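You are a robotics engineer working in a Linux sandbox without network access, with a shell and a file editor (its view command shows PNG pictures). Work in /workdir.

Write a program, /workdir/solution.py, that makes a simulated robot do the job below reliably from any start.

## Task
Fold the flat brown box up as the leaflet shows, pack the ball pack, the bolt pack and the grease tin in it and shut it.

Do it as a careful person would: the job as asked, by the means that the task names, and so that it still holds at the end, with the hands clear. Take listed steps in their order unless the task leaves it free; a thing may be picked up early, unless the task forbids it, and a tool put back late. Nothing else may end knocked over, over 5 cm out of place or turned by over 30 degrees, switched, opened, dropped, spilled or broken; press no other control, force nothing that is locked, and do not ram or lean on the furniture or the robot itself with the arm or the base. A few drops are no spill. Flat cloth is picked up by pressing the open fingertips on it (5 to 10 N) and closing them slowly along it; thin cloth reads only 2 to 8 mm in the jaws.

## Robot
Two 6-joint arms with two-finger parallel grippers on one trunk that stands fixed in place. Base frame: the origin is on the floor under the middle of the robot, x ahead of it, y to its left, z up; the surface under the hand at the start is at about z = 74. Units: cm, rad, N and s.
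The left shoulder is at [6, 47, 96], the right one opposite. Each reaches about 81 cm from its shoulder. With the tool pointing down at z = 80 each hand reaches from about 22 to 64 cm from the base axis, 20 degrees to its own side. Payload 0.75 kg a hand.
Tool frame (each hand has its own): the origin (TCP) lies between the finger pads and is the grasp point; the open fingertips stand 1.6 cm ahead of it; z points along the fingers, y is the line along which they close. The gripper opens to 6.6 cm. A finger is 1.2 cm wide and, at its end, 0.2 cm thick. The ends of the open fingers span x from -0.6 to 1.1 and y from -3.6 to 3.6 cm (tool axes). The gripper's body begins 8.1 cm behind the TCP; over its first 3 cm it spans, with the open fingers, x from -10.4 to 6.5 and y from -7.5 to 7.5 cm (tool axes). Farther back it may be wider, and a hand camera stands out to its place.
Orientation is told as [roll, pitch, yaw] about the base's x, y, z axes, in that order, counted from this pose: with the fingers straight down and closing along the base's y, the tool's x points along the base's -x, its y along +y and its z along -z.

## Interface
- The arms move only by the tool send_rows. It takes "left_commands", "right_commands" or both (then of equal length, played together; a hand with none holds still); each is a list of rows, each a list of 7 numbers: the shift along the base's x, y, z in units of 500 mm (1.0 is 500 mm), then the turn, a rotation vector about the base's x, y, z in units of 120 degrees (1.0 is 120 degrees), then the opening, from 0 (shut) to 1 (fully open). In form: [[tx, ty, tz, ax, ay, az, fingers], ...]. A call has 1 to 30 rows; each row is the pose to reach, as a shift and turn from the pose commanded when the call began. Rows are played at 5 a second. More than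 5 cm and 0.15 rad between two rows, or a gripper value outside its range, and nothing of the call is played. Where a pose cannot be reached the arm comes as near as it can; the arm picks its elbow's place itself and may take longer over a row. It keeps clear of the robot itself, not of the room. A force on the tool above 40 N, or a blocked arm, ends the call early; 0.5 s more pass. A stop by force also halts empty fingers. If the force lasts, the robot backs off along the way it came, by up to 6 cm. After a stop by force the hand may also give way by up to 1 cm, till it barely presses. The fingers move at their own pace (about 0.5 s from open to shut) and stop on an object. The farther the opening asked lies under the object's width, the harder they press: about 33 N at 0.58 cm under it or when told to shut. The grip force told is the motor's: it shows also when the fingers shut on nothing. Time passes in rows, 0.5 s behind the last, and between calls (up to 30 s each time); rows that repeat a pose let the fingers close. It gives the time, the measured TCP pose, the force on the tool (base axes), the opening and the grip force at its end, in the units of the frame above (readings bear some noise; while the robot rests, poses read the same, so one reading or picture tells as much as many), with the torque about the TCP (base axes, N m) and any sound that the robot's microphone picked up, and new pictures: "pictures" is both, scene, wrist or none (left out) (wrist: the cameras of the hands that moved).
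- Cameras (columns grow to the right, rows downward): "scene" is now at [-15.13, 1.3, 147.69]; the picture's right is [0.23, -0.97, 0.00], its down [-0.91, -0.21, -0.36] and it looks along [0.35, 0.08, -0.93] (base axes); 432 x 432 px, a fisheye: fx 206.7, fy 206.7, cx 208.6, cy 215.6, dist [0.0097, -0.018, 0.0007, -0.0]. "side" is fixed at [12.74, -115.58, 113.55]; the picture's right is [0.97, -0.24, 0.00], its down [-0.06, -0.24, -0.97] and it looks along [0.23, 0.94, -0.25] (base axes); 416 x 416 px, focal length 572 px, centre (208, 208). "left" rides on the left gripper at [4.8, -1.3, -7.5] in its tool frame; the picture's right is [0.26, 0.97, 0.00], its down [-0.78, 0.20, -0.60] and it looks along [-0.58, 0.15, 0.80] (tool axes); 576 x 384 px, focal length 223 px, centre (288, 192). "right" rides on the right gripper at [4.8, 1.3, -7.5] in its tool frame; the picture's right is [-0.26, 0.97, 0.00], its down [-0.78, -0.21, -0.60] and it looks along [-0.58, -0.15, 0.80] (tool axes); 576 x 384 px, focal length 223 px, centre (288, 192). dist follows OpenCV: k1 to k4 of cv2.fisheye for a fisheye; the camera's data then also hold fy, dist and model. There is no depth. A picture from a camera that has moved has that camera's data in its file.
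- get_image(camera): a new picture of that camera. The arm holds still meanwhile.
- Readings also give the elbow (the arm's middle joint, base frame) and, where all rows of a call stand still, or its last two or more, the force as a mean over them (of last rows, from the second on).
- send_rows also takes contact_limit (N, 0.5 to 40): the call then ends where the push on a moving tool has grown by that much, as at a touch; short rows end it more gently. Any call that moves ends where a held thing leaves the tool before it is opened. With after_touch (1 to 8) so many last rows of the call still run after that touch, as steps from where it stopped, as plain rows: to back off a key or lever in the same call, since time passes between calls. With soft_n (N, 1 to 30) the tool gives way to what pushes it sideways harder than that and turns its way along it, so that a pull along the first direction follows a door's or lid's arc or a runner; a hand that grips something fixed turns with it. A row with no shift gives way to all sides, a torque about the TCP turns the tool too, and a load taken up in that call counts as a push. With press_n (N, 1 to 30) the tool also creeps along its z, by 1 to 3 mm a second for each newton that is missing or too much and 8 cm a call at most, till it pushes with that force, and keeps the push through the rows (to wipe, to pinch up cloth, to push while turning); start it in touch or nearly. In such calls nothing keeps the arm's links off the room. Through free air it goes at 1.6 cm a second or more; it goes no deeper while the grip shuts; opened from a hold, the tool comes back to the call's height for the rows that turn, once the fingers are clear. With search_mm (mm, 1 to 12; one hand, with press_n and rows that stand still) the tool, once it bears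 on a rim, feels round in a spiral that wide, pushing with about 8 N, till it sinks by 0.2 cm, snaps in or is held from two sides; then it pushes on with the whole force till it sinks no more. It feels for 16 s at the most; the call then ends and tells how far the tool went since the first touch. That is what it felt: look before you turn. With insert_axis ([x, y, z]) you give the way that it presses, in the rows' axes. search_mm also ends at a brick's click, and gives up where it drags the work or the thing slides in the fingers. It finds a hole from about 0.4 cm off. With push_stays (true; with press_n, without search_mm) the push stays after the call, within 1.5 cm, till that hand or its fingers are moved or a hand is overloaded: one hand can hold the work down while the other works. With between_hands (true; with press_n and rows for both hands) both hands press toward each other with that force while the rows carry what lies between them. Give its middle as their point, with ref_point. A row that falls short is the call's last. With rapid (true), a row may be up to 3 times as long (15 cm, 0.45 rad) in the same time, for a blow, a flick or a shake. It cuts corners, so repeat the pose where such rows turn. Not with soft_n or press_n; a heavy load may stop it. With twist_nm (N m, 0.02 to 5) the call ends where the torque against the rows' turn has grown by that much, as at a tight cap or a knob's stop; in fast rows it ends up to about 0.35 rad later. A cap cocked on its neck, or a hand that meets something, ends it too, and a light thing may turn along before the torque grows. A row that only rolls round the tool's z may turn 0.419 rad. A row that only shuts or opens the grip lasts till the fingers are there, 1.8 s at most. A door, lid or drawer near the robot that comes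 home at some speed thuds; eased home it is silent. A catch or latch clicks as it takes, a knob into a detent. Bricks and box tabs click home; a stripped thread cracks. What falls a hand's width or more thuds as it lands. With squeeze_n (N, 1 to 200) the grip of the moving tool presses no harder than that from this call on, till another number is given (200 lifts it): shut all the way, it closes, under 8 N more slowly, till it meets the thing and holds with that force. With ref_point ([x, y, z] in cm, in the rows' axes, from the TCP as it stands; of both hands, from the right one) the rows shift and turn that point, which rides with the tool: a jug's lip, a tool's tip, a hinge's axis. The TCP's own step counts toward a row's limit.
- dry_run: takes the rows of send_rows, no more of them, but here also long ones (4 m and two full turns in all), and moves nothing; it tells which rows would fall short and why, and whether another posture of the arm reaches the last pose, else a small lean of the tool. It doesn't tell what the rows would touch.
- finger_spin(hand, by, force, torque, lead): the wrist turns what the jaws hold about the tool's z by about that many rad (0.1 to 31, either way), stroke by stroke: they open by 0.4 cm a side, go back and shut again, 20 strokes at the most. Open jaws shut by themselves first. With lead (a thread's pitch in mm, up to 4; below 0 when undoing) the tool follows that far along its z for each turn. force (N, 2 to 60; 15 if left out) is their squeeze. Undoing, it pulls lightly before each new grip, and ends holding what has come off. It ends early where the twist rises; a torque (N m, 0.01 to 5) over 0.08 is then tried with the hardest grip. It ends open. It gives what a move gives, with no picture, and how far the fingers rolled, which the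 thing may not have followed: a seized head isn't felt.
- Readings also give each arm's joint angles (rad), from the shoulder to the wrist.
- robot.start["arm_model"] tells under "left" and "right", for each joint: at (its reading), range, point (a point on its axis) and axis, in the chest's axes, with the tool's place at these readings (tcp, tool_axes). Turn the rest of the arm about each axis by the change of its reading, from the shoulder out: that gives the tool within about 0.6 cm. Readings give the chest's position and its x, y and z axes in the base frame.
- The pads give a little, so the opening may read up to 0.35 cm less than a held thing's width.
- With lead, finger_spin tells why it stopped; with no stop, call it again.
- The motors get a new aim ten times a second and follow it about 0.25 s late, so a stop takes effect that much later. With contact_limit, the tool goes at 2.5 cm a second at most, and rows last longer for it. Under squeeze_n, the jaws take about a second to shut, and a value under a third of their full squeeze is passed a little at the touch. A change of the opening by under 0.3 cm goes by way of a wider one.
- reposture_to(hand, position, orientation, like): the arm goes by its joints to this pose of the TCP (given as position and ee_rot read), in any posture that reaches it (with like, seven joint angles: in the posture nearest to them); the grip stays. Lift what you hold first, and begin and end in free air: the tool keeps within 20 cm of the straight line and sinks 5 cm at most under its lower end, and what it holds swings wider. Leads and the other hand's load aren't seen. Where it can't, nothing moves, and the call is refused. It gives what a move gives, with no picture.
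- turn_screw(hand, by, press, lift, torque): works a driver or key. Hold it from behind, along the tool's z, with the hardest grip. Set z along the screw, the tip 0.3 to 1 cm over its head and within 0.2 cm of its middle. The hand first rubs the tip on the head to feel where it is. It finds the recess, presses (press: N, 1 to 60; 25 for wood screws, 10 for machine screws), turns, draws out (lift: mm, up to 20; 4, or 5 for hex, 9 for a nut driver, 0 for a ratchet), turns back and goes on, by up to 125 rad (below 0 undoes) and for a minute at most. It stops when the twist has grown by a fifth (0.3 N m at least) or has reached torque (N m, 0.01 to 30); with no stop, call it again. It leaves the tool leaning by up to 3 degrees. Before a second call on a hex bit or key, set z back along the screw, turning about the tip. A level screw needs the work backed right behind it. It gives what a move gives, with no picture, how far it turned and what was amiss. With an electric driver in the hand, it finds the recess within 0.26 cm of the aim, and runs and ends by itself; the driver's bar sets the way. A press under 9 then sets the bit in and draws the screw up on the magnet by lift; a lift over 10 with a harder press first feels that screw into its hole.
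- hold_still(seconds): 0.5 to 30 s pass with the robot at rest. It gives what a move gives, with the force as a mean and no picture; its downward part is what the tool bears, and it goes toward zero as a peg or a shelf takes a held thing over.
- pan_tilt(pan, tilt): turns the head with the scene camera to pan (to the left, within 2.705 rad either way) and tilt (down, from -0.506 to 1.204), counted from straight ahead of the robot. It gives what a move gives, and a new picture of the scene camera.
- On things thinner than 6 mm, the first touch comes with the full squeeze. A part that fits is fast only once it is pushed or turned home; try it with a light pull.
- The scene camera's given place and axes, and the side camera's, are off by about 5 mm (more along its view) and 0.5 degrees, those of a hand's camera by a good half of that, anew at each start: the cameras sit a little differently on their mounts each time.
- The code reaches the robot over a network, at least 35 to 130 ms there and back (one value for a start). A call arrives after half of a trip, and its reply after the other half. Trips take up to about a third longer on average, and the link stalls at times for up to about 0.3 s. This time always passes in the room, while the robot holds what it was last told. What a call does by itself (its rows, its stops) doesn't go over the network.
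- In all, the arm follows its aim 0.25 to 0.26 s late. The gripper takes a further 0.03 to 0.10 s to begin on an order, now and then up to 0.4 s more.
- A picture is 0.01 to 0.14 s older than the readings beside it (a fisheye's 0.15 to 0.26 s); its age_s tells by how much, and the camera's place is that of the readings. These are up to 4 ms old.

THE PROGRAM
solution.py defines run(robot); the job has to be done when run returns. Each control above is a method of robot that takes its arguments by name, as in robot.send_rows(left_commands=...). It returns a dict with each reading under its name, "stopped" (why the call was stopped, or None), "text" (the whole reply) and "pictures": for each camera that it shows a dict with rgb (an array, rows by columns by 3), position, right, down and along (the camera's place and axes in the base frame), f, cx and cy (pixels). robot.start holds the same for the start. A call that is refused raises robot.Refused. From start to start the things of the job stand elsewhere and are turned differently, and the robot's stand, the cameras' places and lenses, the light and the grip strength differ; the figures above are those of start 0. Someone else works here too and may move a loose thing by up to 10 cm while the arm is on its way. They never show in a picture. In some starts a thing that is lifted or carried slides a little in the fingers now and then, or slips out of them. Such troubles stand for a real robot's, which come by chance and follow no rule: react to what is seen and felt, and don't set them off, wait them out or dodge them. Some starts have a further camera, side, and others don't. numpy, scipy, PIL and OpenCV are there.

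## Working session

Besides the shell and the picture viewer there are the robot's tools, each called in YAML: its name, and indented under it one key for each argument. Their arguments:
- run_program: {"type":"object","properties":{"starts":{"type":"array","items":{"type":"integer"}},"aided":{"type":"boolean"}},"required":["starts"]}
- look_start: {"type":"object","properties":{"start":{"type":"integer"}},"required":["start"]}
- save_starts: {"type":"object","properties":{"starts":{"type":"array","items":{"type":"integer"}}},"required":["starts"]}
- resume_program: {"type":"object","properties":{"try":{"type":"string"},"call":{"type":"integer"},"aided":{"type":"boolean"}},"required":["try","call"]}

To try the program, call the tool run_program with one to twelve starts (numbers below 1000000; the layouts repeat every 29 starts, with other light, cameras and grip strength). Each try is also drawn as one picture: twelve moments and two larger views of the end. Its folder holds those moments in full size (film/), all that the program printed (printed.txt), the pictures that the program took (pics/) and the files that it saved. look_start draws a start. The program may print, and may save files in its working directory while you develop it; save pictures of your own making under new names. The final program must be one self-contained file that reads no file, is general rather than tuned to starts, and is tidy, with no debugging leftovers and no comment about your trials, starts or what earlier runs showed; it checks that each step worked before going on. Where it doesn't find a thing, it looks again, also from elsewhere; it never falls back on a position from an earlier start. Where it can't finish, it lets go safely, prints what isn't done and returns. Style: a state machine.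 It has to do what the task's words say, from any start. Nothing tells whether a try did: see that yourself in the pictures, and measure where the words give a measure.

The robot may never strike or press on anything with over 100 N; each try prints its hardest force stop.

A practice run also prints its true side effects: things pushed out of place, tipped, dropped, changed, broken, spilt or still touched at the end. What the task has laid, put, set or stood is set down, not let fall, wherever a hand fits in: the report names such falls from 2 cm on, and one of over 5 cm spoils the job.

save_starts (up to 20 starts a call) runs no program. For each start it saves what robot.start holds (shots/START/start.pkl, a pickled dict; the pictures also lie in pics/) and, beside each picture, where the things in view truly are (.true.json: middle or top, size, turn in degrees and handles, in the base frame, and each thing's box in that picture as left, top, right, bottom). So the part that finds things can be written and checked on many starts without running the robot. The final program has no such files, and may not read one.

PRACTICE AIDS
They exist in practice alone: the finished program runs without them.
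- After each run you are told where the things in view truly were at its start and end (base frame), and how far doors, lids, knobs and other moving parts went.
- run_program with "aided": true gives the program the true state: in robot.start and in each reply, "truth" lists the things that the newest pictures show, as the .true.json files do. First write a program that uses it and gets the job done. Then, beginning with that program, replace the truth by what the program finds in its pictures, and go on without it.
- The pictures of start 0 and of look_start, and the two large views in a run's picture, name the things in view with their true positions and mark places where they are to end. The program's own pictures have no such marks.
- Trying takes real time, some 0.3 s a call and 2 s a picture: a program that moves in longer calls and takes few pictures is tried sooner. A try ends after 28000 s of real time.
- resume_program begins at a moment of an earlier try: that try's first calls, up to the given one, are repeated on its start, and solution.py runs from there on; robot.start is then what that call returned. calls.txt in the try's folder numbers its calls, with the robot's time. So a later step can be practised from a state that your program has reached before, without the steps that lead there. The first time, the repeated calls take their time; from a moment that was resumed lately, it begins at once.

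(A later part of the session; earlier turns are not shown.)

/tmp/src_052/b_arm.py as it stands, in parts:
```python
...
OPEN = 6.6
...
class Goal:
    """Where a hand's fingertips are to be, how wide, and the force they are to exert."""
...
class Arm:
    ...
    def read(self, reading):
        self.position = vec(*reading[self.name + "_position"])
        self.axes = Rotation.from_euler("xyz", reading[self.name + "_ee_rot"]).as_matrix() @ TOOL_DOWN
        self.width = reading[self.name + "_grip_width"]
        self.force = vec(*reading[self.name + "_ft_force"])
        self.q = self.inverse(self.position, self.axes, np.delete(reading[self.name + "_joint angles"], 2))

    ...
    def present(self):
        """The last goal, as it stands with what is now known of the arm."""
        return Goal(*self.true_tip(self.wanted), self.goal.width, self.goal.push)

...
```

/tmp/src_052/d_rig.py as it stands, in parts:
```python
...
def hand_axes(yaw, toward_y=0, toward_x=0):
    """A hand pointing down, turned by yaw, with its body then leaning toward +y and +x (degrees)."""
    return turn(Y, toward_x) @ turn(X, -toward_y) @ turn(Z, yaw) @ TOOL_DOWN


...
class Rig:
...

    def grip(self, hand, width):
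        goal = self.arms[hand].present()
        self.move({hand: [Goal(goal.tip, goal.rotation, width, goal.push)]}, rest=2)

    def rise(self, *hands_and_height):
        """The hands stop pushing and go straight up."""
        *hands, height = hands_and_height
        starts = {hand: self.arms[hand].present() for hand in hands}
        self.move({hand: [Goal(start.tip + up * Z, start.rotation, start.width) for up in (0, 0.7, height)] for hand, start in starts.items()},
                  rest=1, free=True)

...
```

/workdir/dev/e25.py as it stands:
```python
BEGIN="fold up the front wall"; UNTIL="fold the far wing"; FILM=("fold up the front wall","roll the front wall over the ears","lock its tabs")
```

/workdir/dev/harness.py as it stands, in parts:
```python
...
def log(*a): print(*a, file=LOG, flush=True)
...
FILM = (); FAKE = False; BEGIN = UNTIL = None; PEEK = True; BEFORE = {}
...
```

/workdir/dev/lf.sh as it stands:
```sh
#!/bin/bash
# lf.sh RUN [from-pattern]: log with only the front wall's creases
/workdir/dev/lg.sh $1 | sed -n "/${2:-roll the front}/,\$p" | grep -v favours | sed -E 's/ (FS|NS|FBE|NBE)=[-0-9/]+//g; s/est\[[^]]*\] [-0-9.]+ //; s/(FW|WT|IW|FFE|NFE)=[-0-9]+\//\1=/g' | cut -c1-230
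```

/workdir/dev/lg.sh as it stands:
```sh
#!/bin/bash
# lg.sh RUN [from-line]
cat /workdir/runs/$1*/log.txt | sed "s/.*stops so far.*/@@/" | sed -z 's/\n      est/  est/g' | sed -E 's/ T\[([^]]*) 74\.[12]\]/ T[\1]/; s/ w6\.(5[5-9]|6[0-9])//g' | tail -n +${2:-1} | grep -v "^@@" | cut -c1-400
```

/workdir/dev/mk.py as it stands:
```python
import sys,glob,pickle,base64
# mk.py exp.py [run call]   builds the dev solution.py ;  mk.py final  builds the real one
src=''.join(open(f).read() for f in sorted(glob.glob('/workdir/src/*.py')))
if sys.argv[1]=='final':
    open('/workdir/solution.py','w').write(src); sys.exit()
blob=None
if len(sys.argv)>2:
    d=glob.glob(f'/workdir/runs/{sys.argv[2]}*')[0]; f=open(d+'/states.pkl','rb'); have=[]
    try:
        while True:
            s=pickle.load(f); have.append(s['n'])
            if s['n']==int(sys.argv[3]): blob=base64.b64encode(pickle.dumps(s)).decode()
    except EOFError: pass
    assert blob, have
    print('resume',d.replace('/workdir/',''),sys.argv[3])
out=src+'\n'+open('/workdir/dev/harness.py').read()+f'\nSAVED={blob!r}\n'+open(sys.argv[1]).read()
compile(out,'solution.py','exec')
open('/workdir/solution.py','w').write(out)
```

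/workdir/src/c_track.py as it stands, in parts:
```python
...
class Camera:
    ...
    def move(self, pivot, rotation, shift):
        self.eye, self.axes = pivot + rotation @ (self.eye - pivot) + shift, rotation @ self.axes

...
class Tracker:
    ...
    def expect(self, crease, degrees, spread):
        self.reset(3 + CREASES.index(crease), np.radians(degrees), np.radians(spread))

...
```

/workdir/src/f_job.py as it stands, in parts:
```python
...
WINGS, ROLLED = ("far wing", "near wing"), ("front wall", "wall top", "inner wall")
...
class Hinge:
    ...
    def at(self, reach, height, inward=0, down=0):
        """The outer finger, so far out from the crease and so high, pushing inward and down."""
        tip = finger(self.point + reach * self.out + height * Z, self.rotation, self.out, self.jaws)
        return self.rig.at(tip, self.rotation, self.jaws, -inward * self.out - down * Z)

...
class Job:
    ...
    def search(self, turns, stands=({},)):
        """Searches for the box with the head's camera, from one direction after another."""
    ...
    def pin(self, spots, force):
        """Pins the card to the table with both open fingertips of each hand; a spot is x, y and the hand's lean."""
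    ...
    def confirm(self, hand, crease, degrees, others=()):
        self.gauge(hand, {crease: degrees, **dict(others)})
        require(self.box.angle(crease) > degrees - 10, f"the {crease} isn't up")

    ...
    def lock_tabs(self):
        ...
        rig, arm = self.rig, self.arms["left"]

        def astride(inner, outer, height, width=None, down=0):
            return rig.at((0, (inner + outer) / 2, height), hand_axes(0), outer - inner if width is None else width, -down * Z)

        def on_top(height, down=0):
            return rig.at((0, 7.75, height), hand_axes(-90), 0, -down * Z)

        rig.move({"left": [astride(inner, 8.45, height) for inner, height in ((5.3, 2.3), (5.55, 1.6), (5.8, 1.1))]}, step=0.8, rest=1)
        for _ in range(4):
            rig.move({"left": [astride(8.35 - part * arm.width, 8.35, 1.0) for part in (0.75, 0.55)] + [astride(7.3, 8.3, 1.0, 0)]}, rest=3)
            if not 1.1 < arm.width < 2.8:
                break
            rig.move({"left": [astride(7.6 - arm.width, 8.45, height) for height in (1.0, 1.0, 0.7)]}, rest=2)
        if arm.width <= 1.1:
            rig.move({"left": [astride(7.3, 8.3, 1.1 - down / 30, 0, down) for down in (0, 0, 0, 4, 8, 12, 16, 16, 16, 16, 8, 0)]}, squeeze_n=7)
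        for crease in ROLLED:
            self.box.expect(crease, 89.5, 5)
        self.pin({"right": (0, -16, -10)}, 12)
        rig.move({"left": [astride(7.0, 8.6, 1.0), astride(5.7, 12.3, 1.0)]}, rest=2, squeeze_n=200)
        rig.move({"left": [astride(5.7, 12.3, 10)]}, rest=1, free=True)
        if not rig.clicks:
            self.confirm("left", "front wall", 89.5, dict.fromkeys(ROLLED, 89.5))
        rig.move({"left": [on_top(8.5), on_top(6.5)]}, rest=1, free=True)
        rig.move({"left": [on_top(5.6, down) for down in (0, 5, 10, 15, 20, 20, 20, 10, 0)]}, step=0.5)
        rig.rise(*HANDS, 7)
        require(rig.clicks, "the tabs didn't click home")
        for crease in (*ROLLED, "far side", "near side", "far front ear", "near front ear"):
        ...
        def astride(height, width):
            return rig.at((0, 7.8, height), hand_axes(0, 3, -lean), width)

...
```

```bash
cd /workdir; dev/lf.sh 057
```

```text
== roll the front wall over the ears 191 t=346
192 t=349 |l [-0.05 15.13 4.72] d[-0.05 -0.05 -0.15] e0.6 F[-3 2 3] w3.00  T[37.4 0.1] 2 FFE=86 NFE=86 FW=49 WT=3 IW=19
193 t=353 |l [0.30 7.67 5.40] d[0.30 0.21 0.12] e0.7 F[-1 3 8] w2.77  T[37.4 0.1] 2 FFE=90 NFE=90 FW=90 WT=32 IW=41
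194 t=356 |l [-0.06 7.36 4.00] d[-0.06 -0.06 -0.27] e0.9 F[2 -0 6] w2.46  T[37.4 0.1] 2 FFE=89 NFE=89 FW=87 WT=87 IW=42
195 t=359 |r [0.06 -13.95 10.02] d[0.06 0.05 0.02] e0.5 F[4 3 -2]  T[37.3 0.1] 2 FFE=89 NFE=89 FW=87 WT=88 IW=42
196 t=360 |l [0.02 6.69 3.22] d[0.02 -0.07 0.24] e0.5 F[-3 5 5] w3.26  T[37.5 0.1] 2 FFE=90 NFE=90 FW=90 WT=94 IW=38
197 peek scene T[37.5 0.1] 2 FFE=90 NFE=90 FW=90 WT=94 IW=38
== lock its tabs 197 t=360
198 t=363 |l [0.23 7.16 1.30] d[0.23 0.04 0.20] e0.7 F[2 -1 5] w2.72  T[37.5 0.4] 2 FFE=90 NFE=90 FW=89 WT=97 IW=61
199 t=364 |l [0.12 7.46 1.42] d[0.12 -0.34 0.42] e0.9 F[3 -3 -3] w2.04  T[37.4 0.4] 2 FFE=90 NFE=90 FW=89 WT=86 IW=79
200 t=366 |l [0.39 6.94 1.05] d[0.39 -0.06 0.35] e0.7 F[-2 5 4] w2.91  T[37.6 0.3] 1 FFE=90 NFE=90 FW=89 WT=90 IW=68
201 t=368 |l [0.15 7.54 1.44] d[0.15 -0.26 0.44] e1.0 F[1 -3 -2] w1.59  T[37.4 0.3 74.3] 1 tilt1 FFE=90 NFE=90 FW=89 WT=75 IW=96
202 t=370 |l [0.35 7.19 0.94] d[0.35 -0.04 0.24] e0.6 F[-4 6 2] w2.30  T[37.6 0.2] 1 FFE=90 NFE=90 FW=89 WT=83 IW=82
203 t=372 |l [0.22 7.51 1.37] d[0.22 -0.29 0.37] e0.7 F[3 -5 -3] w1.24  T[37.5 0.1 74.4] 1 tilt1 FFE=90 NFE=90 FW=90 WT=70 IW=105
204 t=374 |l [0.04 7.47 0.79] d[0.04 0.06 0.09] e0.4 F[-3 6 2] w2.14  T[37.5 0.1] 1 FFE=90 NFE=90 FW=90 WT=70 IW=107
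205 t=375 |l [0.03 7.72 1.06] d[0.03 -0.08 0.06] e0.6 F[5 -6 -3] w0.87  T[37.4 0.1 74.3] 1 FFE=90 NFE=90 FW=90 WT=70 IW=110
206 t=378 |l [-0.27 8.18 0.88] d[-0.27 0.38 -0.22] e1.0 F[-0 -0 -4] w0.87  T[37.0 0.5 74.3] 1 FFE=90 NFE=90 FW=90 WT=79 IW=102
207 t=380 |r [-0.04 -15.98 1.95] d[-0.04 0.02 0.08] e0.5 F[-0 0 3]  T[37.1 0.5 74.3] 1 FFE=90 NFE=90 FW=90 WT=78 IW=102
208 see right 1 T[37.1 0.5 74.3] 1 FFE=90 NFE=90 FW=90 WT=78 IW=102
209 t=382 |r [-0.07 -16.20 0.24] d[-0.07 -0.20 -0.13] e0.3 F[2 1 11] w6.54  T[37.1 0.5 74.3] 1 tilt1 FFE=90 NFE=90 FW=90 WT=78 IW=102
210 t=383 |l [0.02 8.84 1.23] d[0.02 -0.16 0.23] e0.5 F[5 -6 -2]  T[37.1 0.5] 1 FFE=90 NFE=90 FW=90 WT=78 IW=101
211 t=385 |l [0.13 8.92 10.07] d[0.13 -0.08 0.07] e0.8 F[-2 0 -3]  T[37.1 0.5] 1 FFE=90 NFE=90 FW=90 WT=78 IW=101
212 see left 1 T[37.1 0.5] 1 FFE=90 NFE=90 FW=90 WT=78 IW=101
213 t=389 |l [-0.06 7.76 6.62] d[-0.06 0.01 0.12] e0.4 F[2 -1 2] w0.02  T[37.1 0.5] 1 FFE=90 NFE=90 FW=90 WT=78 IW=101
214   ! heard: click, click
214 t=392 |l [-0.08 7.66 5.71] d[-0.08 -0.09 0.11] e0.4 F[-0 0 6] w0.02  T[37.1 0.5] 1 FFE=90 NFE=90 FW=90 WT=90 IW=90
215 t=394 |l [-0.03 7.71 12.56] d[-0.03 -0.04 -0.04] e0.3 F[-1 1 -3] w0.02 |r [0.13 -15.97 7.41] d[0.12 0.04 0.04] e0.3 F[-1 -2 -3]  T[37.1 0.5] 1 FFE=90 NFE=90 FW=90 WT=90 IW=90
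217 see left 1 T[37.1 0.5] 1 FFE=90 NFE=90 FW=90 WT=90 IW=90
217 see scene 1 T[37.1 0.5] 1 FFE=90 NFE=90 FW=90 WT=90 IW=90
218 peek scene T[37.1 0.5] 1 FFE=90 NFE=90 FW=90 WT=90 IW=90
END 218 t=394 T[37.1 0.5] 1 FFE=90 NFE=90 FW=90 WT=90 IW=90
```

```bash
cd /workdir; for d in runs/04[1-9]_* runs/05[0-3]_*; do python3 - $d <<'E'
import sys,re
try: L=open(sys.argv[1]+'/log.txt').read().split('\n')
except: sys.exit()
for i,l in enumerate(L):
    if l.startswith('== lock its tabs'):
        j=i-1
        g=lambda l:' '.join(f"{k}={m[1]}" for k in('FW','WT','IW') if (m:=re.search(k+r'=[-0-9]+/([-0-9]+)',l)))
        r=[k for k in range(i) if L[k].startswith('== roll the')]
        o=[]
        for k in range(i+1,len(L)):
            if L[k].startswith('=='): break
            if m:=re.search(r'\|l .*? w([0-9.]+)',L[k]): o.append(m[1])
            if 'heard' in L[k]: o.append('CLICK')
        print(sys.argv[1][5:], g(L[r[-1]-1]) if r else '','|',g(L[j]),'|',*o[:-2])
E
done
```

```text
041_start0 FW=51 WT=2 IW=19 | FW=89 WT=84 IW=42 | 3.30 0.80 CLICK 0.91 4.96 0.00
041_start1 FW=51 WT=2 IW=21 | FW=90 WT=70 IW=59 |
041_start1 FW=52 WT=49 IW=47 | FW=84 WT=56 IW=80 | 3.44 0.82 CLICK 0.92 5.03 0.00
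041_start3 FW=51 WT=1 IW=18 | FW=90 WT=84 IW=42 | 3.36 0.81 CLICK 0.89 4.99 0.00
041_start4 FW=48 WT=6 IW=13 | FW=90 WT=97 IW=28 | 3.50 0.82 CLICK 0.83 4.97 0.00
041_start6 FW=48 WT=9 IW=9 | FW=90 WT=98 IW=24 |
041_start6 FW=89 WT=72 IW=102 | FW=85 WT=63 IW=75 | 3.44 0.84 CLICK 0.85 4.97 0.00
041_start7 FW=51 WT=2 IW=20 | FW=89 WT=79 IW=47 | 3.47 0.86 0.86 5.00 0.01 CLICK
041_start8 FW=49 WT=5 IW=13 | FW=88 WT=97 IW=28 | 3.45 0.83 CLICK 0.90 5.04 0.00
041_start9 FW=50 WT=4 IW=16 | FW=87 WT=90 IW=35 | 3.47 0.79 CLICK 0.91 4.98 0.01
042_start1 FW=51 WT=2 IW=20 | FW=90 WT=74 IW=53 | 3.49 0.84 CLICK 0.89 4.99 0.00
042_start10 FW=51 WT=4 IW=19 | FW=90 WT=77 IW=50 | 3.51 1.50 2.73 0.83 CLICK 0.92 4.95 0.00
042_start12 FW=48 WT=3 IW=16 | FW=90 WT=90 IW=35 | 3.33 1.68 2.31 0.85 CLICK 0.89 5.02 0.00
042_start2 FW=51 WT=4 IW=18 | FW=90 WT=84 IW=44 | 3.41 0.81 CLICK 0.90 5.07 0.00
042_start5 FW=48 WT=2 IW=18 | FW=89 WT=79 IW=45 | 3.12 0.85 CLICK 0.90 5.02 0.01
042_start9 FW=49 WT=3 IW=12 | FW=88 WT=96 IW=27 | 3.48 0.84 0.85 4.96 0.01 CLICK
052_start10 FW=50 WT=4 IW=18 | FW=89 WT=80 IW=49 | 3.48 1.63 2.75 0.83 CLICK 0.87 5.04 0.00
052_start11 FW=51 WT=2 IW=18 | FW=90 WT=89 IW=37 | 3.45 1.67 2.37 0.81 CLICK 0.88 5.01 0.01
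052_start13 FW=51 WT=2 IW=17 | FW=90 WT=90 IW=38 | 3.45 1.78 2.44 0.84 0.84 4.97 0.00 CLICK
052_start14 FW=46 WT=1 IW=19 | FW=90 WT=81 IW=47 | 3.49 1.51 2.58 0.82 CLICK 0.90 5.04 0.01
052_start15 FW=51 WT=5 IW=12 | FW=88 WT=96 IW=25 | 3.49 0.82 CLICK 0.91 4.95 0.00
052_start16 FW=50 WT=3 IW=18 | FW=87 WT=89 IW=38 | 3.47 1.83 2.97 0.87 CLICK 0.92 4.96 0.03
052_start5 FW=51 WT=3 IW=17 | FW=87 WT=84 IW=45 | 3.80 0.85 CLICK 0.92 4.97 0.00
052_start6 FW=50 WT=6 IW=9 | FW=90 WT=98 IW=24 | 3.22 0.85 CLICK 0.88 4.99 0.01
053_start0 FW=48 WT=2 IW=17 | FW=90 WT=89 IW=40 | 3.44 0.83 0.83 5.05 0.01 CLICK
053_start1 FW=48 WT=3 IW=20 | FW=90 WT=70 IW=62 | 3.46 1.79 2.64 0.81 CLICK 0.90 4.96 0.00
053_start12 FW=48 WT=6 IW=13 | FW=90 WT=96 IW=26 | 3.36 2.01 3.09 0.85 CLICK 0.92 5.03 0.00
053_start17 FW=48 WT=6 IW=12 | FW=90 WT=97 IW=27 | 3.52 0.84 0.84 5.04 0.01 CLICK
053_start18 FW=48 WT=1 IW=21 | FW=90 WT=17 IW=117 | 3.83 3.73 4.57 0.78 1.43 5.05 1.30
053_start19 FW=51 WT=8 IW=8 | FW=89 WT=98 IW=22 | 3.35 0.84 CLICK 0.89 5.02 0.00
053_start2 FW=51 WT=5 IW=15 | FW=90 WT=91 IW=34 | 3.39 0.82 CLICK 0.90 5.04 0.02
053_start3 FW=51 WT=4 IW=16 | FW=88 WT=95 IW=34 | 3.45 0.82 CLICK 0.89 4.97 0.00
053_start4 FW=50 WT=6 IW=12 | FW=89 WT=97 IW=27 | 3.56 0.82 0.82 5.05 0.00 CLICK
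053_start7 FW=48 WT=3 IW=16 | FW=90 WT=92 IW=33 | 3.37 0.80 CLICK 0.89 5.05 0.00
053_start8 FW=51 WT=11 IW=9 | FW=90 WT=98 IW=22 | 3.50 0.82 CLICK 0.89 5.01 0.00
053_start9 FW=48 WT=7 IW=10 | FW=88 WT=95 IW=24 | 3.40 0.86 CLICK 0.92 4.98 0.00
```

```bash
cd /workdir; python3 - <<'E'
p='src/f_job.py'; s=open(p).read()
def rep(a,b):
    global s
    assert s.count(a)==1,a
    s=s.replace(a,b)
rep('''        def astride(inner, outer, height, width=None, down=0):
''','''        def astride(inner, outer, height=0.85, width=None, down=0):
''')
rep('''        rig.move({"left": [astride(inner, 8.45, height) for inner, height in ((5.3, 2.3), (5.55, 1.6), (5.8, 1.1))]}, step=0.8, rest=1)
        for _ in range(4):
            rig.move({"left": [astride(8.35 - part * arm.width, 8.35, 1.0) for part in (0.75, 0.55)] + [astride(7.3, 8.3, 1.0, 0)]}, rest=3)
''','''        rig.move({"left": [astride(5.3, 8.45, 2.3), astride(5.5, 8.4, 1.6), astride(5.55, 8.4)]}, step=0.8, rest=1)
        for _ in range(6):
            rig.move({"left": [astride(8.35 - part * arm.width, 8.35) for part in (0.75, 0.55)] + [astride(7.3, 8.3, width=0)]}, rest=3)
''')
rep('''            rig.move({"left": [astride(7.6 - arm.width, 8.45, height) for height in (1.0, 1.0, 0.7)]}, rest=2)
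''','''            rig.move({"left": [astride(7.5 - arm.width, 8.45)]}, rest=3)
''')
rep("astride(7.3, 8.3, 1.1 - down / 30, 0, down)","astride(7.3, 8.3, 0.95 - down / 40, 0, down)")
rep("[astride(7.0, 8.6, 1.0), astride(5.7, 12.3, 1.0)]","[astride(7.0, 8.6), astride(5.7, 12.3)]")
open(p,'w').write(s)
E
python3 dev/mk.py dev/e25.py 053_start18 171
```

```text
resume runs/053_start18 171
```

resume_program:
  try: "runs/053_start18"
  call: 171
  aided: true

```text
start 18: the program ran to its end; ended at 389 s after 43 calls; force stops 0; side effects: none; picture: runs/058_start18/film.png
truly, at the start (base frame, cm): flat brown box middle [45.2, -8.1, 74.1], turned -172.0 degrees; ball pack middle [33.9, 22.5, 75.0], turned -78.0 degrees; flat brown box inside top [45.2, -8.3, 74.3], turned -172.0 degrees; bolt pack middle [39.7, 14.8, 75.0], turned -101.0 degrees; grease tin middle [61.4, 27.2, 75.0], turned 112.0 degrees; flat brown box right side middle [34.0, -9.7, 74.1], turned to -0.0 degrees (shut 90.0, open 0.0); flat brown box right front ear middle [32.5, 0.9, 74.1], turned to -0.0 degrees (shut 90.0, open 0.0); flat brown box front wall middle [43.7, 2.6, 74.1], turned to -0.0 degrees (shut 90.0, open 0.0); flat brown box wall top middle [43.2, 5.6, 74.1], turned to -0.0 degrees (shut 90.0, open 0.0); flat brown box right back ear middle [35.5, -20.3, 74.1], turned to 0.0 degrees (shut 90.0, open 0.0); flat brown box inner wall middle [42.8, 8.5, 74.1], turned to -0.0 degrees (shut 90.0, open 0.0); flat brown box back wall middle [46.7, -18.8, 74.1], turned to -0.0 degrees (shut 90.0, open 0.0); flat brown box left side middle [56.4, -6.5, 74.1], turned to -0.0 degrees (shut 90.0, open 0.0); flat brown box left front ear middle [54.9,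 4.1, 74.1], turned to -0.0 degrees (shut 90.0, open 0.0); flat brown box right lid wing middle [38.1, -30.8, 74.1], turned to 0.0 degrees (shut 90.0, open 0.0); flat brown box left back ear middle [57.9, -17.1, 74.1], turned to 0.0 degrees (shut 90.0, open 0.0)
truly, at the end (base frame, cm): flat brown box middle [37.6, 0.5, 74.2], turned -178.0 degrees; ball pack middle [38.0, 28.8, 75.0], turned -90.0 degrees; flat brown box inside top [37.6, 0.3, 74.3], turned -178.0 degrees; bolt pack middle [46.2, 27.1, 75.0], turned -90.0 degrees; grease tin middle [61.4, 27.2, 75.0], turned 112.0 degrees; flat brown box wall top middle [37.4, 8.3, 79.5], turned to 89.7 degrees (shut 90.0, open 0.0); flat brown box lid middle [38.2, -20.6, 74.1], turned to 0.1 degrees (shut 90.0, open 0.0); flat brown box back wall middle [37.9, -10.4, 74.2], turned to -0.2 degrees (shut 90.0, open 0.0); flat brown box inner wall middle [37.4, 7.9, 76.8], turned to 89.5 degrees (shut 90.0, open 0.0); flat brown box front wall middle [37.4, 8.7, 76.8], turned to 89.5 degrees (shut 90.0, open 0.0); flat brown box right back ear middle [32.1, -7.8, 76.8], turned to 84.6 degrees (shut 90.0, open 0.0); flat brown box left back ear middle [43.6, -7.6, 76.8], turned to 82.2 degrees (shut 90.0, open 0.0); flat brown box left front ear middle [43.1, 8.5, 76.8], turned to 89.6 degrees (shut 90.0, open 0.0); flat brown box right front ear middle [31.7, 8.2, 76.8], turned to 89.6 degrees (shut 90.0, open 0.0); flat brown box right lid wing middle [28.0, -21.3, 74.2], turned to 0.1 degrees (shut 90.0, open 0.0); flat brown box left lid wing middle [48.4, -20.7, 74.2], turned to 0.2 degrees (shut 90.0, open 0.0)
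truly, parts that move: flat brown box right side turns from 90 (shut) to 0 (open) degrees: -0 at the start, -0 to 90 on the way, 90 at the end; flat brown box right front ear turns from 90 (shut) to 0 (open) degrees: -0 at the start, -0 to 90 on the way, 89.6 at the end; flat brown box front wall turns from 90 (shut) to 0 (open) degrees: -0 at the start, -0.1 to 90.5 on the way, 89.5 at the end; flat brown box wall top turns from 90 (shut) to 0 (open) degrees: -0 at the start, -0 to 94.2 on the way, 89.7 at the end; flat brown box right back ear turns from 90 (shut) to 0 (open) degrees: 0 at the start, 0 to 85.1 on the way, 84.6 at the end; flat brown box inner wall turns from 90 (shut) to 0 (open) degrees: -0 at the start, -0 to 109.4 on the way, 89.5 at the end; flat brown box back wall turns from 90 (shut) to 0 (open) degrees: -0 at the start, -0.8 to 1.3 on the way, -0.2 at the end; flat brown box left side turns from 90 (shut) to 0 (open) degrees: -0 at the start, -0 to 90.9 on the way, 90 at the end
```

```bash
cd /workdir; dev/lf.sh 058
```

```text
== roll the front wall over the ears 191 t=345
192 t=348 |l [-0.02 15.17 4.73] d[-0.02 -0.01 -0.15] e0.6 F[-3 2 2] w2.99  T[37.6 0.1] 2 FFE=86 NFE=86 FW=49 WT=2 IW=20
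193 t=353 |l [0.27 7.61 5.44] d[0.27 0.16 0.16] e0.9 F[1 3 8] w2.75  T[37.6 0.1] 2 FFE=90 NFE=90 FW=90 WT=28 IW=46
194   ! stopped in row 11 (left hand): the held thing left the tool; the commanded pose is now the measured one
195 t=358 |l [0.24 7.55 4.23] d[0.24 0.13 -0.04] e0.6 F[5 -4 6] w2.44 |r [0.09 -3.76 0.35] d[0.23 -0.42 -0.07] e0.7 F[-1 -4 23]  T[37.6 0.2] 2 FFE=89 NFE=89 FW=86 WT=82 IW=43
195 t=358 |l [0.24 7.55 4.23] d[0.24 0.13 -0.04] e0.6 F[5 -4 6] w2.44  T[37.6 0.2] 2 FFE=89 NFE=89 FW=86 WT=82 IW=43
196 t=360 |r [-0.05 -14.31 9.85] d[-0.05 -0.31 -0.15] e0.3 F[6 6 -1]  T[37.6 0.2] 2 FFE=89 NFE=89 FW=86 WT=83 IW=43
197 t=362 |l [0.08 6.61 3.11] d[0.08 -0.15 0.12] e0.4 F[-2 2 5] w3.25  T[37.8 0.0] 2 FFE=90 NFE=90 FW=88 WT=94 IW=40
198 peek scene T[37.8 0.0] 2 FFE=90 NFE=90 FW=88 WT=94 IW=40
== lock its tabs 198 t=362
199 t=365 |l [0.02 7.18 0.76] d[0.02 0.21 -0.09] e0.3 F[-1 4 4] w2.55  T[37.7 0.4] 2 FFE=90 NFE=90 FW=89 WT=94 IW=68
200 t=367 |l [0.13 7.65 1.11] d[0.13 -0.15 0.26] e0.6 F[2 -4 -1] w1.41  T[37.8 0.3 74.3] 1 tilt1 FFE=90 NFE=90 FW=89 WT=71 IW=102
201 t=369 |l [0.09 7.38 0.76] d[0.09 0.11 -0.09] e0.4 F[-4 5 2] w2.34  T[37.8 0.3] 1 FFE=90 NFE=90 FW=89 WT=71 IW=103
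202 t=371 |l [0.14 7.75 0.86] d[0.14 -0.05 0.01] e0.3 F[4 -6 0] w0.82  T[37.8 0.2] 1 FFE=90 NFE=90 FW=90 WT=71 IW=109
203   ! heard: click, click
203 t=374 |l [-0.07 8.05 0.66] d[-0.07 0.25 -0.29] e0.4 F[1 -3 -3] w0.90  T[37.6 0.4 74.3] 2 tilt1 FFE=90 NFE=90 FW=90 WT=81 IW=100
204 t=375 |r [-0.04 -16.07 1.79] d[-0.04 -0.07 -0.08] e0.2 F[1 1 2]  T[37.6 0.5 74.4] 2 tilt1 FFE=90 NFE=90 FW=90 WT=81 IW=100
205 see right 1 T[37.6 0.5 74.4] 2 tilt1 FFE=90 NFE=90 FW=90 WT=81 IW=100
206 t=377 |r [-0.08 -15.93 0.25] d[-0.08 0.07 -0.12] e0.4 F[-3 -2 10]  T[37.6 0.5 74.4] 2 tilt1 FFE=90 NFE=90 FW=90 WT=81 IW=100
207 t=378 |l [0.14 9.02 0.87] d[0.14 0.02 0.02] e0.3 F[5 -5 -3]  T[37.6 0.5] 2 FFE=90 NFE=90 FW=90 WT=81 IW=98
208 t=380 |l [0.13 9.13 9.90] d[0.13 0.13 -0.10] e0.2 F[0 1 -3]  T[37.6 0.5] 2 FFE=90 NFE=90 FW=90 WT=81 IW=98
209 t=384 |l [-0.12 7.69 6.57] d[-0.12 -0.06 0.07] e0.5 F[2 -0 2] w0.02  T[37.6 0.5] 2 FFE=90 NFE=90 FW=90 WT=81 IW=98
210 t=386 |l [0.03 7.71 5.68] d[0.03 -0.04 0.08] e0.3 F[1 -0 4] w0.02  T[37.6 0.5] 2 FFE=90 NFE=90 FW=90 WT=90 IW=90
211 t=388 |l [0.18 7.71 12.64] d[0.19 -0.04 0.04] e0.4 F[0 0 -3] w0.02 |r [0.02 -15.75 7.18] d[0.02 0.25 -0.19] e0.4 F[-0 -1 -2]  T[37.6 0.5] 2 FFE=90 NFE=90 FW=90 WT=90 IW=90
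213 see left 1 T[37.6 0.5] 2 FFE=90 NFE=90 FW=90 WT=90 IW=90
213 see scene 1 T[37.6 0.5] 2 FFE=90 NFE=90 FW=90 WT=90 IW=90
214 peek scene T[37.6 0.5] 2 FFE=90 NFE=90 FW=90 WT=90 IW=90
END 214 t=388 T[37.6 0.5] 2 FFE=90 NFE=90 FW=90 WT=90 IW=90
```

```bash
cd /workdir; cat > dev/e27.py <<'E'
BEGIN="fold up the front wall"; UNTIL="fold the far wing"; FILM=("roll the front wall over the ears","lock its tabs")
def fail(job):
    rig=job.rig
    rig.move({"left":[rig.at((0,6.9,2.3),hand_axes(0),3.0), rig.at((0,7.0,1.3),hand_axes(0),2.6)]},step=0.8,rest=10)
    for crease in ROLLED: job.box.expect(crease, 89.5, 5)
    job.pin({"right": (0, -16, -10)}, 12)
    rig.move({"left":[rig.at((0,9,1.0),hand_axes(0),6.6)]},rest=2)
    rig.move({"left":[rig.at((0,9,10),hand_axes(0),6.6)]},rest=1,free=True)
    job.confirm("left", "front wall", 89.5, dict.fromkeys(ROLLED, 89.5))
BEFORE={"lock its tabs":fail}
E
python3 dev/mk.py dev/e27.py 053_start18 171
```

```text
resume runs/053_start18 171
```

resume_program:
  try: "runs/053_start18"
  call: 171
  aided: true

```text
start 18: the program ran to its end; ended at 450 s after 78 calls; force stops 0; side effects: none; picture: runs/059_start18/film.png
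truly, at the start (base frame, cm): flat brown box middle [45.2, -8.1, 74.1], turned -172.0 degrees; ball pack middle [33.9, 22.5, 75.0], turned -78.0 degrees; flat brown box inside top [45.2, -8.3, 74.3], turned -172.0 degrees; bolt pack middle [39.7, 14.8, 75.0], turned -101.0 degrees; grease tin middle [61.4, 27.2, 75.0], turned 112.0 degrees; flat brown box right side middle [34.0, -9.7, 74.1], turned to -0.0 degrees (shut 90.0, open 0.0); flat brown box right front ear middle [32.5, 0.9, 74.1], turned to -0.0 degrees (shut 90.0, open 0.0); flat brown box front wall middle [43.7, 2.6, 74.1], turned to -0.0 degrees (shut 90.0, open 0.0); flat brown box wall top middle [43.2, 5.6, 74.1], turned to -0.0 degrees (shut 90.0, open 0.0); flat brown box right back ear middle [35.5, -20.3, 74.1], turned to 0.0 degrees (shut 90.0, open 0.0); flat brown box inner wall middle [42.8, 8.5, 74.1], turned to -0.0 degrees (shut 90.0, open 0.0); flat brown box back wall middle [46.7, -18.8, 74.1], turned to -0.0 degrees (shut 90.0, open 0.0); flat brown box left side middle [56.4, -6.5, 74.1], turned to -0.0 degrees (shut 90.0, open 0.0); flat brown box left front ear middle [54.9, 4.1, 74.1], turned to -0.0 degrees (shut 90.0, open 0.0); flat brown box right lid wing middle [38.1, -30.8, 74.1], turned to 0.0 degrees (shut 90.0, open 0.0); flat brown box left back ear middle [57.9, -17.1, 74.1], turned to 0.0 degrees (shut 90.0, open 0.0)
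truly, at the end (base frame, cm): flat brown box middle [38.1, 3.0, 74.2], turned -179.0 degrees; ball pack middle [38.0, 28.8, 75.0], turned -90.0 degrees; flat brown box inside top [38.1, 2.8, 74.4], turned -179.0 degrees; bolt pack middle [46.2, 27.1, 75.0], turned -90.0 degrees; grease tin middle [61.4, 27.2, 75.0], turned 112.0 degrees; flat brown box wall top middle [37.9, 10.9, 79.4], turned to 93.9 degrees (shut 90.0, open 0.0); flat brown box lid middle [38.5, -18.1, 74.4], turned to 3.1 degrees (shut 90.0, open 0.0); flat brown box back wall middle [38.3, -7.8, 74.2], turned to -2.1 degrees (shut 90.0, open 0.0); flat brown box inner wall middle [37.9, 10.5, 76.8], turned to 85.3 degrees (shut 90.0, open 0.0); flat brown box front wall middle [37.9, 11.2, 76.8], turned to 89.5 degrees (shut 90.0, open 0.0); flat brown box right back ear middle [32.5, -5.3, 77.0], turned to 83.4 degrees (shut 90.0, open 0.0); flat brown box left back ear middle [44.0, -5.1, 76.9], turned to 82.3 degrees (shut 90.0, open 0.0); flat brown box right front ear middle [32.2, 10.7, 76.8], turned to 89.6 degrees (shut 90.0, open 0.0); flat brown box left front ear middle [43.6, 11.0, 76.8], turned to 89.6 degrees (shut 90.0, open 0.0); flat brown box right lid wing middle [28.3, -18.7, 74.4], turned to 0.1 degrees (shut 90.0, open 0.0); flat brown box left lid wing middle [48.8, -18.2, 74.4], turned to 0.3 degrees (shut 90.0, open 0.0)
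truly, parts that move: flat brown box right side turns from 90 (shut) to 0 (open) degrees: -0 at the start, -0 to 90 on the way, 89.8 at the end; flat brown box right front ear turns from 90 (shut) to 0 (open) degrees: -0 at the start, -0 to 90.1 on the way, 89.6 at the end; flat brown box front wall turns from 90 (shut) to 0 (open) degrees: -0 at the start, -0.1 to 90.5 on the way, 89.5 at the end; flat brown box wall top turns from 90 (shut) to 0 (open) degrees: -0 at the start, -0 to 97.3 on the way, 93.9 at the end; flat brown box right back ear turns from 90 (shut) to 0 (open) degrees: 0 at the start, 0 to 85.1 on the way, 83.4 at the end; flat brown box inner wall turns from 90 (shut) to 0 (open) degrees: -0 at the start, -0 to 109.3 on the way, 85.3 at the end; flat brown box back wall turns from 90 (shut) to 0 (open) degrees: -0 at the start, -2.5 to 6.6 on the way, -2.1 at the end; flat brown box left side turns from 90 (shut) to 0 (open) degrees: -0 at the start, -0 to 90.9 on the way, 90 at the end
Trouble in 'lock its tabs': the front wall isn't up
```

```bash
cd /workdir; dev/lf.sh 059
```

```text
== roll the front wall over the ears 190 t=345
191 t=348 |l [-0.02 15.10 4.74] d[-0.02 -0.08 -0.13] e0.5 F[-3 2 3] w3.02  T[37.5 0.1] 2 FFE=86 NFE=86 FW=48 WT=4 IW=20
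192 t=352 |l [0.26 7.68 5.45] d[0.26 0.23 0.16] e0.6 F[1 3 9] w2.79  T[37.5 0.1] 2 FFE=90 NFE=90 FW=90 WT=28 IW=44
193   ! stopped in row 8 (left hand): the held thing left the tool; the commanded pose is now the measured one
194 t=357 |l [0.31 7.58 4.22] d[0.31 0.17 -0.05] e0.8 F[5 -3 5] w2.27 |r [0.09 -3.81 0.32] d[0.18 -0.40 -0.10] e0.5 F[0 -2 25]  T[37.5 0.2] 2 FFE=90 NFE=90 FW=88 WT=92 IW=38
194 t=357 |l [0.31 7.58 4.22] d[0.31 0.17 -0.05] e0.8 F[5 -3 5] w2.27  T[37.5 0.2] 2 FFE=90 NFE=90 FW=88 WT=92 IW=38
195 t=360 |r [-0.03 -14.16 9.96] d[-0.03 -0.16 -0.04] e0.3 F[4 5 -1]  T[37.5 0.2] 2 FFE=90 NFE=90 FW=88 WT=94 IW=38
196 t=361 |l [-0.05 6.81 2.84] d[-0.05 0.05 -0.14] e0.6 F[-4 4 4] w3.61  T[37.4 0.2] 2 FFE=90 NFE=90 FW=90 WT=96 IW=39
197 peek scene T[37.4 0.2] 2 FFE=90 NFE=90 FW=89 WT=96 IW=39
== lock its tabs 197 t=361
198 t=365 |l [0.02 7.19 1.37] d[0.02 0.19 0.07] e0.4 F[-2 3 6] w2.64  T[37.4 0.5] 2 FFE=90 NFE=90 FW=89 WT=97 IW=61
199 t=366 |r [0.01 -16.10 1.66] d[0.01 -0.10 -0.21] e0.2 F[1 1 2]  T[37.4 0.5] 2 FFE=90 NFE=90 FW=89 WT=97 IW=61
200 see right 1 T[37.4 0.5] 2 FFE=90 NFE=90 FW=89 WT=97 IW=61
201 t=368 |r [0.01 -15.99 0.26] d[0.01 0.01 -0.11] e0.4 F[-2 -3 10]  T[37.4 0.5] 2 FFE=90 NFE=90 FW=89 WT=97 IW=61
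202 t=369 |l [-0.91 8.07 1.06] d[-0.91 -0.93 0.06] e1.5 F[3 -12 -4]  T[36.6 1.2 74.7] 4 tilt2 FFE=89 NFE=89 FW=87 WT=81 IW=57 lid=0/3
203 t=371 |l [-1.12 8.13 9.04] d[-1.12 -0.87 -0.96] e1.7 F[0 -10 -10]  T[36.3 1.2 80.4] 4 tilt30 FFE=90 NFE=90 FW=88 WT=78 IW=77 BW=0/6 lid=0/23
204 see left 1 T[36.3 1.2 80.5] 4 tilt30 FFE=90 NFE=90 FW=88 WT=78 IW=77 BW=0/6 lid=0/23
205 t=374 |l [0.81 7.86 1.85] d[0.81 0.88 1.00] e0.6 F[-2 3 7] w3.53  T[37.7 2.3 75.1] 1 tilt7 FFE=90 NFE=90 FW=88 WT=82 IW=67 BW=0/7
206 t=376 |l [0.78 7.94 1.96] d[0.78 0.14 1.11] e0.9 F[5 -9 0] w3.47  T[37.7 2.3 75.2] 1 tilt6 FFE=90 NFE=90 FW=88 WT=79 IW=71 BW=0/3 lid=0/3
207 t=378 |r [-0.07 -15.92 1.86] d[-0.07 0.08 -0.01] e0.2 F[1 1 2]  T[37.8 2.6 75.2] 1 tilt6 FFE=90 NFE=90 FW=88 WT=79 IW=72 BW=0/4 lid=0/4
208 see right 1 T[37.8 2.6 75.2] 1 tilt6 FFE=90 NFE=90 FW=88 WT=79 IW=72 BW=0/4 lid=0/4
209 t=380 |r [0.00 -15.96 0.30] d[0.00 0.04 -0.07] e0.6 F[1 -1 9]  T[37.8 2.6 75.2] 1 tilt6 FFE=90 NFE=90 FW=88 WT=78 IW=72 BW=0/4
210 t=382 |l [1.00 9.84 1.69] d[1.00 0.84 0.84] e1.7 F[4 -6 -2]  T[37.8 2.6] 1 FFE=87 NFE=87 FW=51 WT=78 IW=40 BW=0/-2
211 t=383 |l [1.16 9.87 10.84] d[1.16 0.87 0.84] e1.6 F[-1 -1 -3]  T[37.8 2.6] 1 tilt1 FFE=87 NFE=87 FW=51 WT=57 IW=40 BW=0/-2
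212 see left 0 T[37.8 2.6] 1 tilt1 FFE=87 NFE=87 FW=51 WT=57 IW=40 BW=0/-2
== TROUBLE lock its tabs 212 the front wall isn't up
213 t=385 |l [2.09 10.54 11.59] d[0.93 0.68 0.75] e0.9 F[0 -0 -3]  T[37.8 2.6] 1 tilt1 FFE=87 NFE=87 FW=51 WT=57 IW=40 BW=0/-2
214 t=387 |l [2.14 10.59 15.47] d[1.00 0.76 0.63] e1.1 F[-0 1 -3]  T[37.8 2.6] 1 tilt1 FFE=87 NFE=87 FW=51 WT=57 IW=40 BW=0/-2
215 t=388 |l [0.24 14.59 16.86] d[0.90 0.66 0.86] e1.2 F[5 -5 0]  T[37.8 2.6] 1 tilt1 FFE=87 NFE=87 FW=51 WT=57 IW=40 BW=0/-2
216 t=390 |r [-0.04 -15.93 0.31] d[-0.04 0.07 -0.06] e0.6 F[-3 -3 2]  T[37.8 2.6] 1 tilt1 FFE=87 NFE=87 FW=51 WT=57 IW=40 BW=0/-2
217 t=391 |r [-0.03 -16.55 9.02] d[-0.03 -0.03 0.02] e0.2 F[-1 -0 -3]  T[37.8 2.6] 1 tilt1 FFE=87 NFE=87 FW=51 WT=57 IW=40 BW=0/-2 lid=0/3
218 t=393 |r [-2.27 -20.23 15.96] d[-0.08 0.19 -0.04] e0.2 F[4 3 -2]  T[37.8 2.6] 1 tilt1 FFE=87 NFE=87 FW=51 WT=57 IW=40 BW=0/-2 lid=0/3
219 t=398 |l [0.68 29.26 22.57] d[0.72 0.65 0.57] e1.1 F[4 -3 -0] |r [-3.39 -39.24 22.04] d[-0.07 0.08 0.04] e0.3 F[5 2 1]  T[37.8 2.6] 1 tilt1 FFE=87 NFE=87 FW=51 WT=57 IW=40 BW=0/-2 lid=0/3
220 see scene 1 T[37.8 2.6] 1 tilt1 FFE=87 NFE=87 FW=51 WT=57 IW=40 BW=0/-2 lid=0/3
220 search -> 1.0
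221 t=402 |l [-1.10 17.27 15.07] d[0.22 0.21 0.07] e0.5 F[1 0 2] |r [-0.64 -18.28 15.04] d[0.08 -0.29 0.04] e0.4 F[-5 -3 -1]  T[37.8 2.6] 1 tilt1 FFE=87 NFE=87 FW=51 WT=57 IW=40 BW=0/-2 lid=0/3
223 see left 1 T[37.8 2.6] 1 tilt1 FFE=87 NFE=87 FW=51 WT=57 IW=40 BW=0/-2 lid=0/3
223 see right 1 T[37.8 2.6] 1 tilt1 FFE=87 NFE=87 FW=51 WT=57 IW=40 BW=0/-2 lid=0/3
== roll the front wall over the ears 223 t=402
224 t=406 |r [-0.15 -3.26 1.79] d[-0.15 0.04 -0.13] e0.4 F[0 0 2]  T[37.8 2.6] 1 tilt1 FFE=87 NFE=87 FW=51 WT=57 IW=40 BW=0/-2 lid=0/3
225 see right 0 T[37.8 2.6] 1 tilt1 FFE=87 NFE=87 FW=51 WT=57 IW=40 BW=0/-2 lid=0/3
226 t=408 |r [0.04 -3.55 0.35] d[0.04 -0.25 -0.06] e0.4 F[-2 -2 22]  T[37.9 2.6] 1 FFE=87 NFE=87 FW=51 WT=57 IW=40 lid=0/4
227 t=411 |l [-0.11 14.87 4.73] d[-0.11 0.05 0.11] e0.4 F[-4 2 3] w3.96  T[37.9 2.6] 1 FFE=87 NFE=87 FW=51 WT=57 IW=40 lid=0/4
228 t=415 |l [-0.07 8.27 4.21] d[-0.07 0.82 -1.08] e1.4 F[2 -0 2] w2.76  T[37.9 2.6] 1 FFE=89 NFE=89 FW=80 WT=73 IW=47 lid=0/4
229   ! stopped in row 7 (left hand): the held thing left the tool; the commanded pose is now the measured one
230 t=419 |l [-0.11 7.81 3.68] d[-0.11 0.39 -0.59] e0.7 F[2 -1 2] w2.32 |r [0.08 -3.57 0.37] d[0.08 -0.27 -0.05] e0.8 F[4 3 24]  T[37.9 2.7] 1 FFE=89 NFE=89 FW=86 WT=76 IW=66 lid=0/4
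230 t=419 |l [-0.11 7.81 3.68] d[-0.11 0.39 -0.59] e0.7 F[2 -1 2] w2.32  T[37.9 2.7] 1 FFE=89 NFE=89 FW=86 WT=76 IW=66 lid=0/4
231 t=422 |r [-0.02 -14.25 9.78] d[-0.02 -0.25 -0.22] e0.2 F[5 4 -2]  T[37.9 2.7] 1 FFE=89 NFE=89 FW=87 WT=76 IW=66 lid=0/4
232 t=424 |l [-0.06 6.91 2.79] d[-0.06 0.15 -0.19] e0.3 F[-4 4 3] w3.20  T[38.0 2.3] 1 FFE=90 NFE=90 FW=87 WT=82 IW=62 lid=0/4
233 peek scene T[38.0 2.3] 1 FFE=90 NFE=90 FW=87 WT=82 IW=62 lid=0/4
== lock its tabs 233 t=424
234 t=426 |l [-0.10 7.52 0.58] d[-0.10 0.54 -0.27] e0.7 F[-4 4 3] w2.90  T[38.0 3.1] 1 FFE=90 NFE=90 FW=89 WT=95 IW=63 lid=0/5
235 t=428 |l [0.18 7.92 0.97] d[0.18 0.12 0.12] e0.4 F[4 -6 -3] w1.30  T[38.2 2.8 74.3] 1 tilt1 FFE=90 NFE=90 FW=90 WT=70 IW=104 lid=0/5
236 t=429 |l [0.12 7.58 0.70] d[0.12 0.25 -0.15] e0.5 F[-1 3 1] w2.25  T[38.2 2.7] 1 FFE=90 NFE=90 FW=90 WT=70 IW=106 lid=0/5
237 t=431 |l [0.22 7.95 0.79] d[0.22 0.15 -0.06] e0.3 F[5 -6 0] w0.87  T[38.3 2.6] 1 FFE=90 NFE=90 FW=90 WT=71 IW=109 lid=0/5
238   ! heard: click, click
238 t=434 |l [-0.03 8.37 0.60] d[-0.03 0.57 -0.35] e0.7 F[0 -1 0] w0.87  T[38.0 3.0] 1 FFE=90 NFE=90 FW=90 WT=81 IW=100 lid=0/5
239 t=436 |r [-0.08 -16.01 1.90] d[-0.08 -0.01 0.03] e0.4 F[2 1 2]  T[38.1 3.0] 1 FFE=90 NFE=90 FW=90 WT=81 IW=100 lid=0/5
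240 see right 0 T[38.1 3.0] 1 FFE=90 NFE=90 FW=90 WT=81 IW=100 lid=0/5
241 t=438 |r [-0.08 -16.11 0.26] d[-0.08 -0.11 -0.12] e0.4 F[-2 -1 13]  T[38.1 3.0 74.3] 1 FFE=90 NFE=90 FW=90 WT=81 IW=100
242 t=439 |l [0.16 9.25 0.77] d[0.16 0.25 -0.08] e0.4 F[4 -6 -3]  T[38.1 3.0] 1 FFE=90 NFE=90 FW=90 WT=81 IW=98
243 t=441 |l [0.18 9.23 9.98] d[0.18 0.23 -0.02] e0.5 F[-0 0 -4]  T[38.1 3.0] 1 FFE=90 NFE=90 FW=90 WT=81 IW=98
244 t=444 |l [0.05 7.72 6.44] d[0.05 -0.03 -0.06] e0.2 F[0 -1 1] w0.00  T[38.1 3.0] 1 FFE=90 NFE=90 FW=90 WT=81 IW=98
245 t=447 |l [-0.15 7.88 5.65] d[-0.15 0.13 0.05] e0.5 F[-1 1 3] w0.00  T[38.1 3.0] 1 tilt1 FFE=90 NFE=90 FW=90 WT=94 IW=85 BW=0/-2
246 t=449 |l [-0.16 7.80 12.72] d[-0.16 0.05 0.12] e0.3 F[0 -1 -2] w0.00 |r [0.11 -15.94 7.30] d[0.11 0.06 -0.07] e0.2 F[-1 -0 -3]  T[38.1 3.0] 1 tilt1 FFE=90 NFE=90 FW=90 WT=94 IW=85 BW=0/-2 lid=0/3
248 see left 1 T[38.1 3.0] 1 tilt1 FFE=90 NFE=90 FW=90 WT=94 IW=85 BW=0/-2 lid=0/3
248 see scene 1 T[38.1 3.0] 1 tilt1 FFE=90 NFE=90 FW=90 WT=94 IW=85 BW=0/-2 lid=0/3
249 peek scene T[38.1 3.0] 1 tilt1 FFE=90 NFE=90 FW=90 WT=94 IW=85 BW=0/-2 lid=0/3
END 249 t=449 T[38.1 3.0] 1 tilt1 FFE=90 NFE=90 FW=90 WT=94 IW=85 BW=0/-2 lid=0/3
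```

```bash
cd /workdir; python3 - <<'E'
p='src/f_job.py'; s=open(p).read()
def rep(a,b):
    global s
    assert s.count(a)==1,a
    s=s.replace(a,b)
rep('''        rig.move({"left": [astride(7.0, 8.6), astride(5.7, 12.3)]}, rest=2, squeeze_n=200)
        rig.move({"left": [astride(5.7, 12.3, 10)]}, rest=1, free=True)
''','''        rig.grip("left", OPEN, squeeze_n=200)
        rig.rise("left", 9)
''')
open(p,'w').write(s)
p='src/d_rig.py'; s=open(p).read()
rep('''    def grip(self, hand, width):
        goal = self.arms[hand].present()
        self.move({hand: [Goal(goal.tip, goal.rotation, width, goal.push)]}, rest=2)
''','''    def grip(self, hand, width, **options):
        goal = self.arms[hand].present()
        self.move({hand: [Goal(goal.tip, goal.rotation, width, goal.push)]}, rest=2, **options)
''')
open(p,'w').write(s)
E
cat > dev/e27.py <<'E'
BEGIN="fold up the front wall"; UNTIL="fold the far wing"; FILM=("roll the front wall over the ears","lock its tabs")
def fail(job):
    rig=job.rig
    rig.move({"left":[rig.at((0,6.9,2.3),hand_axes(0),3.0), rig.at((0,7.0,1.0),hand_axes(0),2.6)]},step=0.8,rest=10)
    for crease in ROLLED: job.box.expect(crease, 89.5, 5)
    job.pin({"right": (0, -16, -10)}, 12)
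    rig.grip("left", OPEN, squeeze_n=200)
    rig.rise("left", 9)
    job.confirm("left", "front wall", 89.5, dict.fromkeys(ROLLED, 89.5))
BEFORE={"lock its tabs":fail}
E
python3 dev/mk.py dev/e27.py 053_start18 171
```

```text
resume runs/053_start18 171
```

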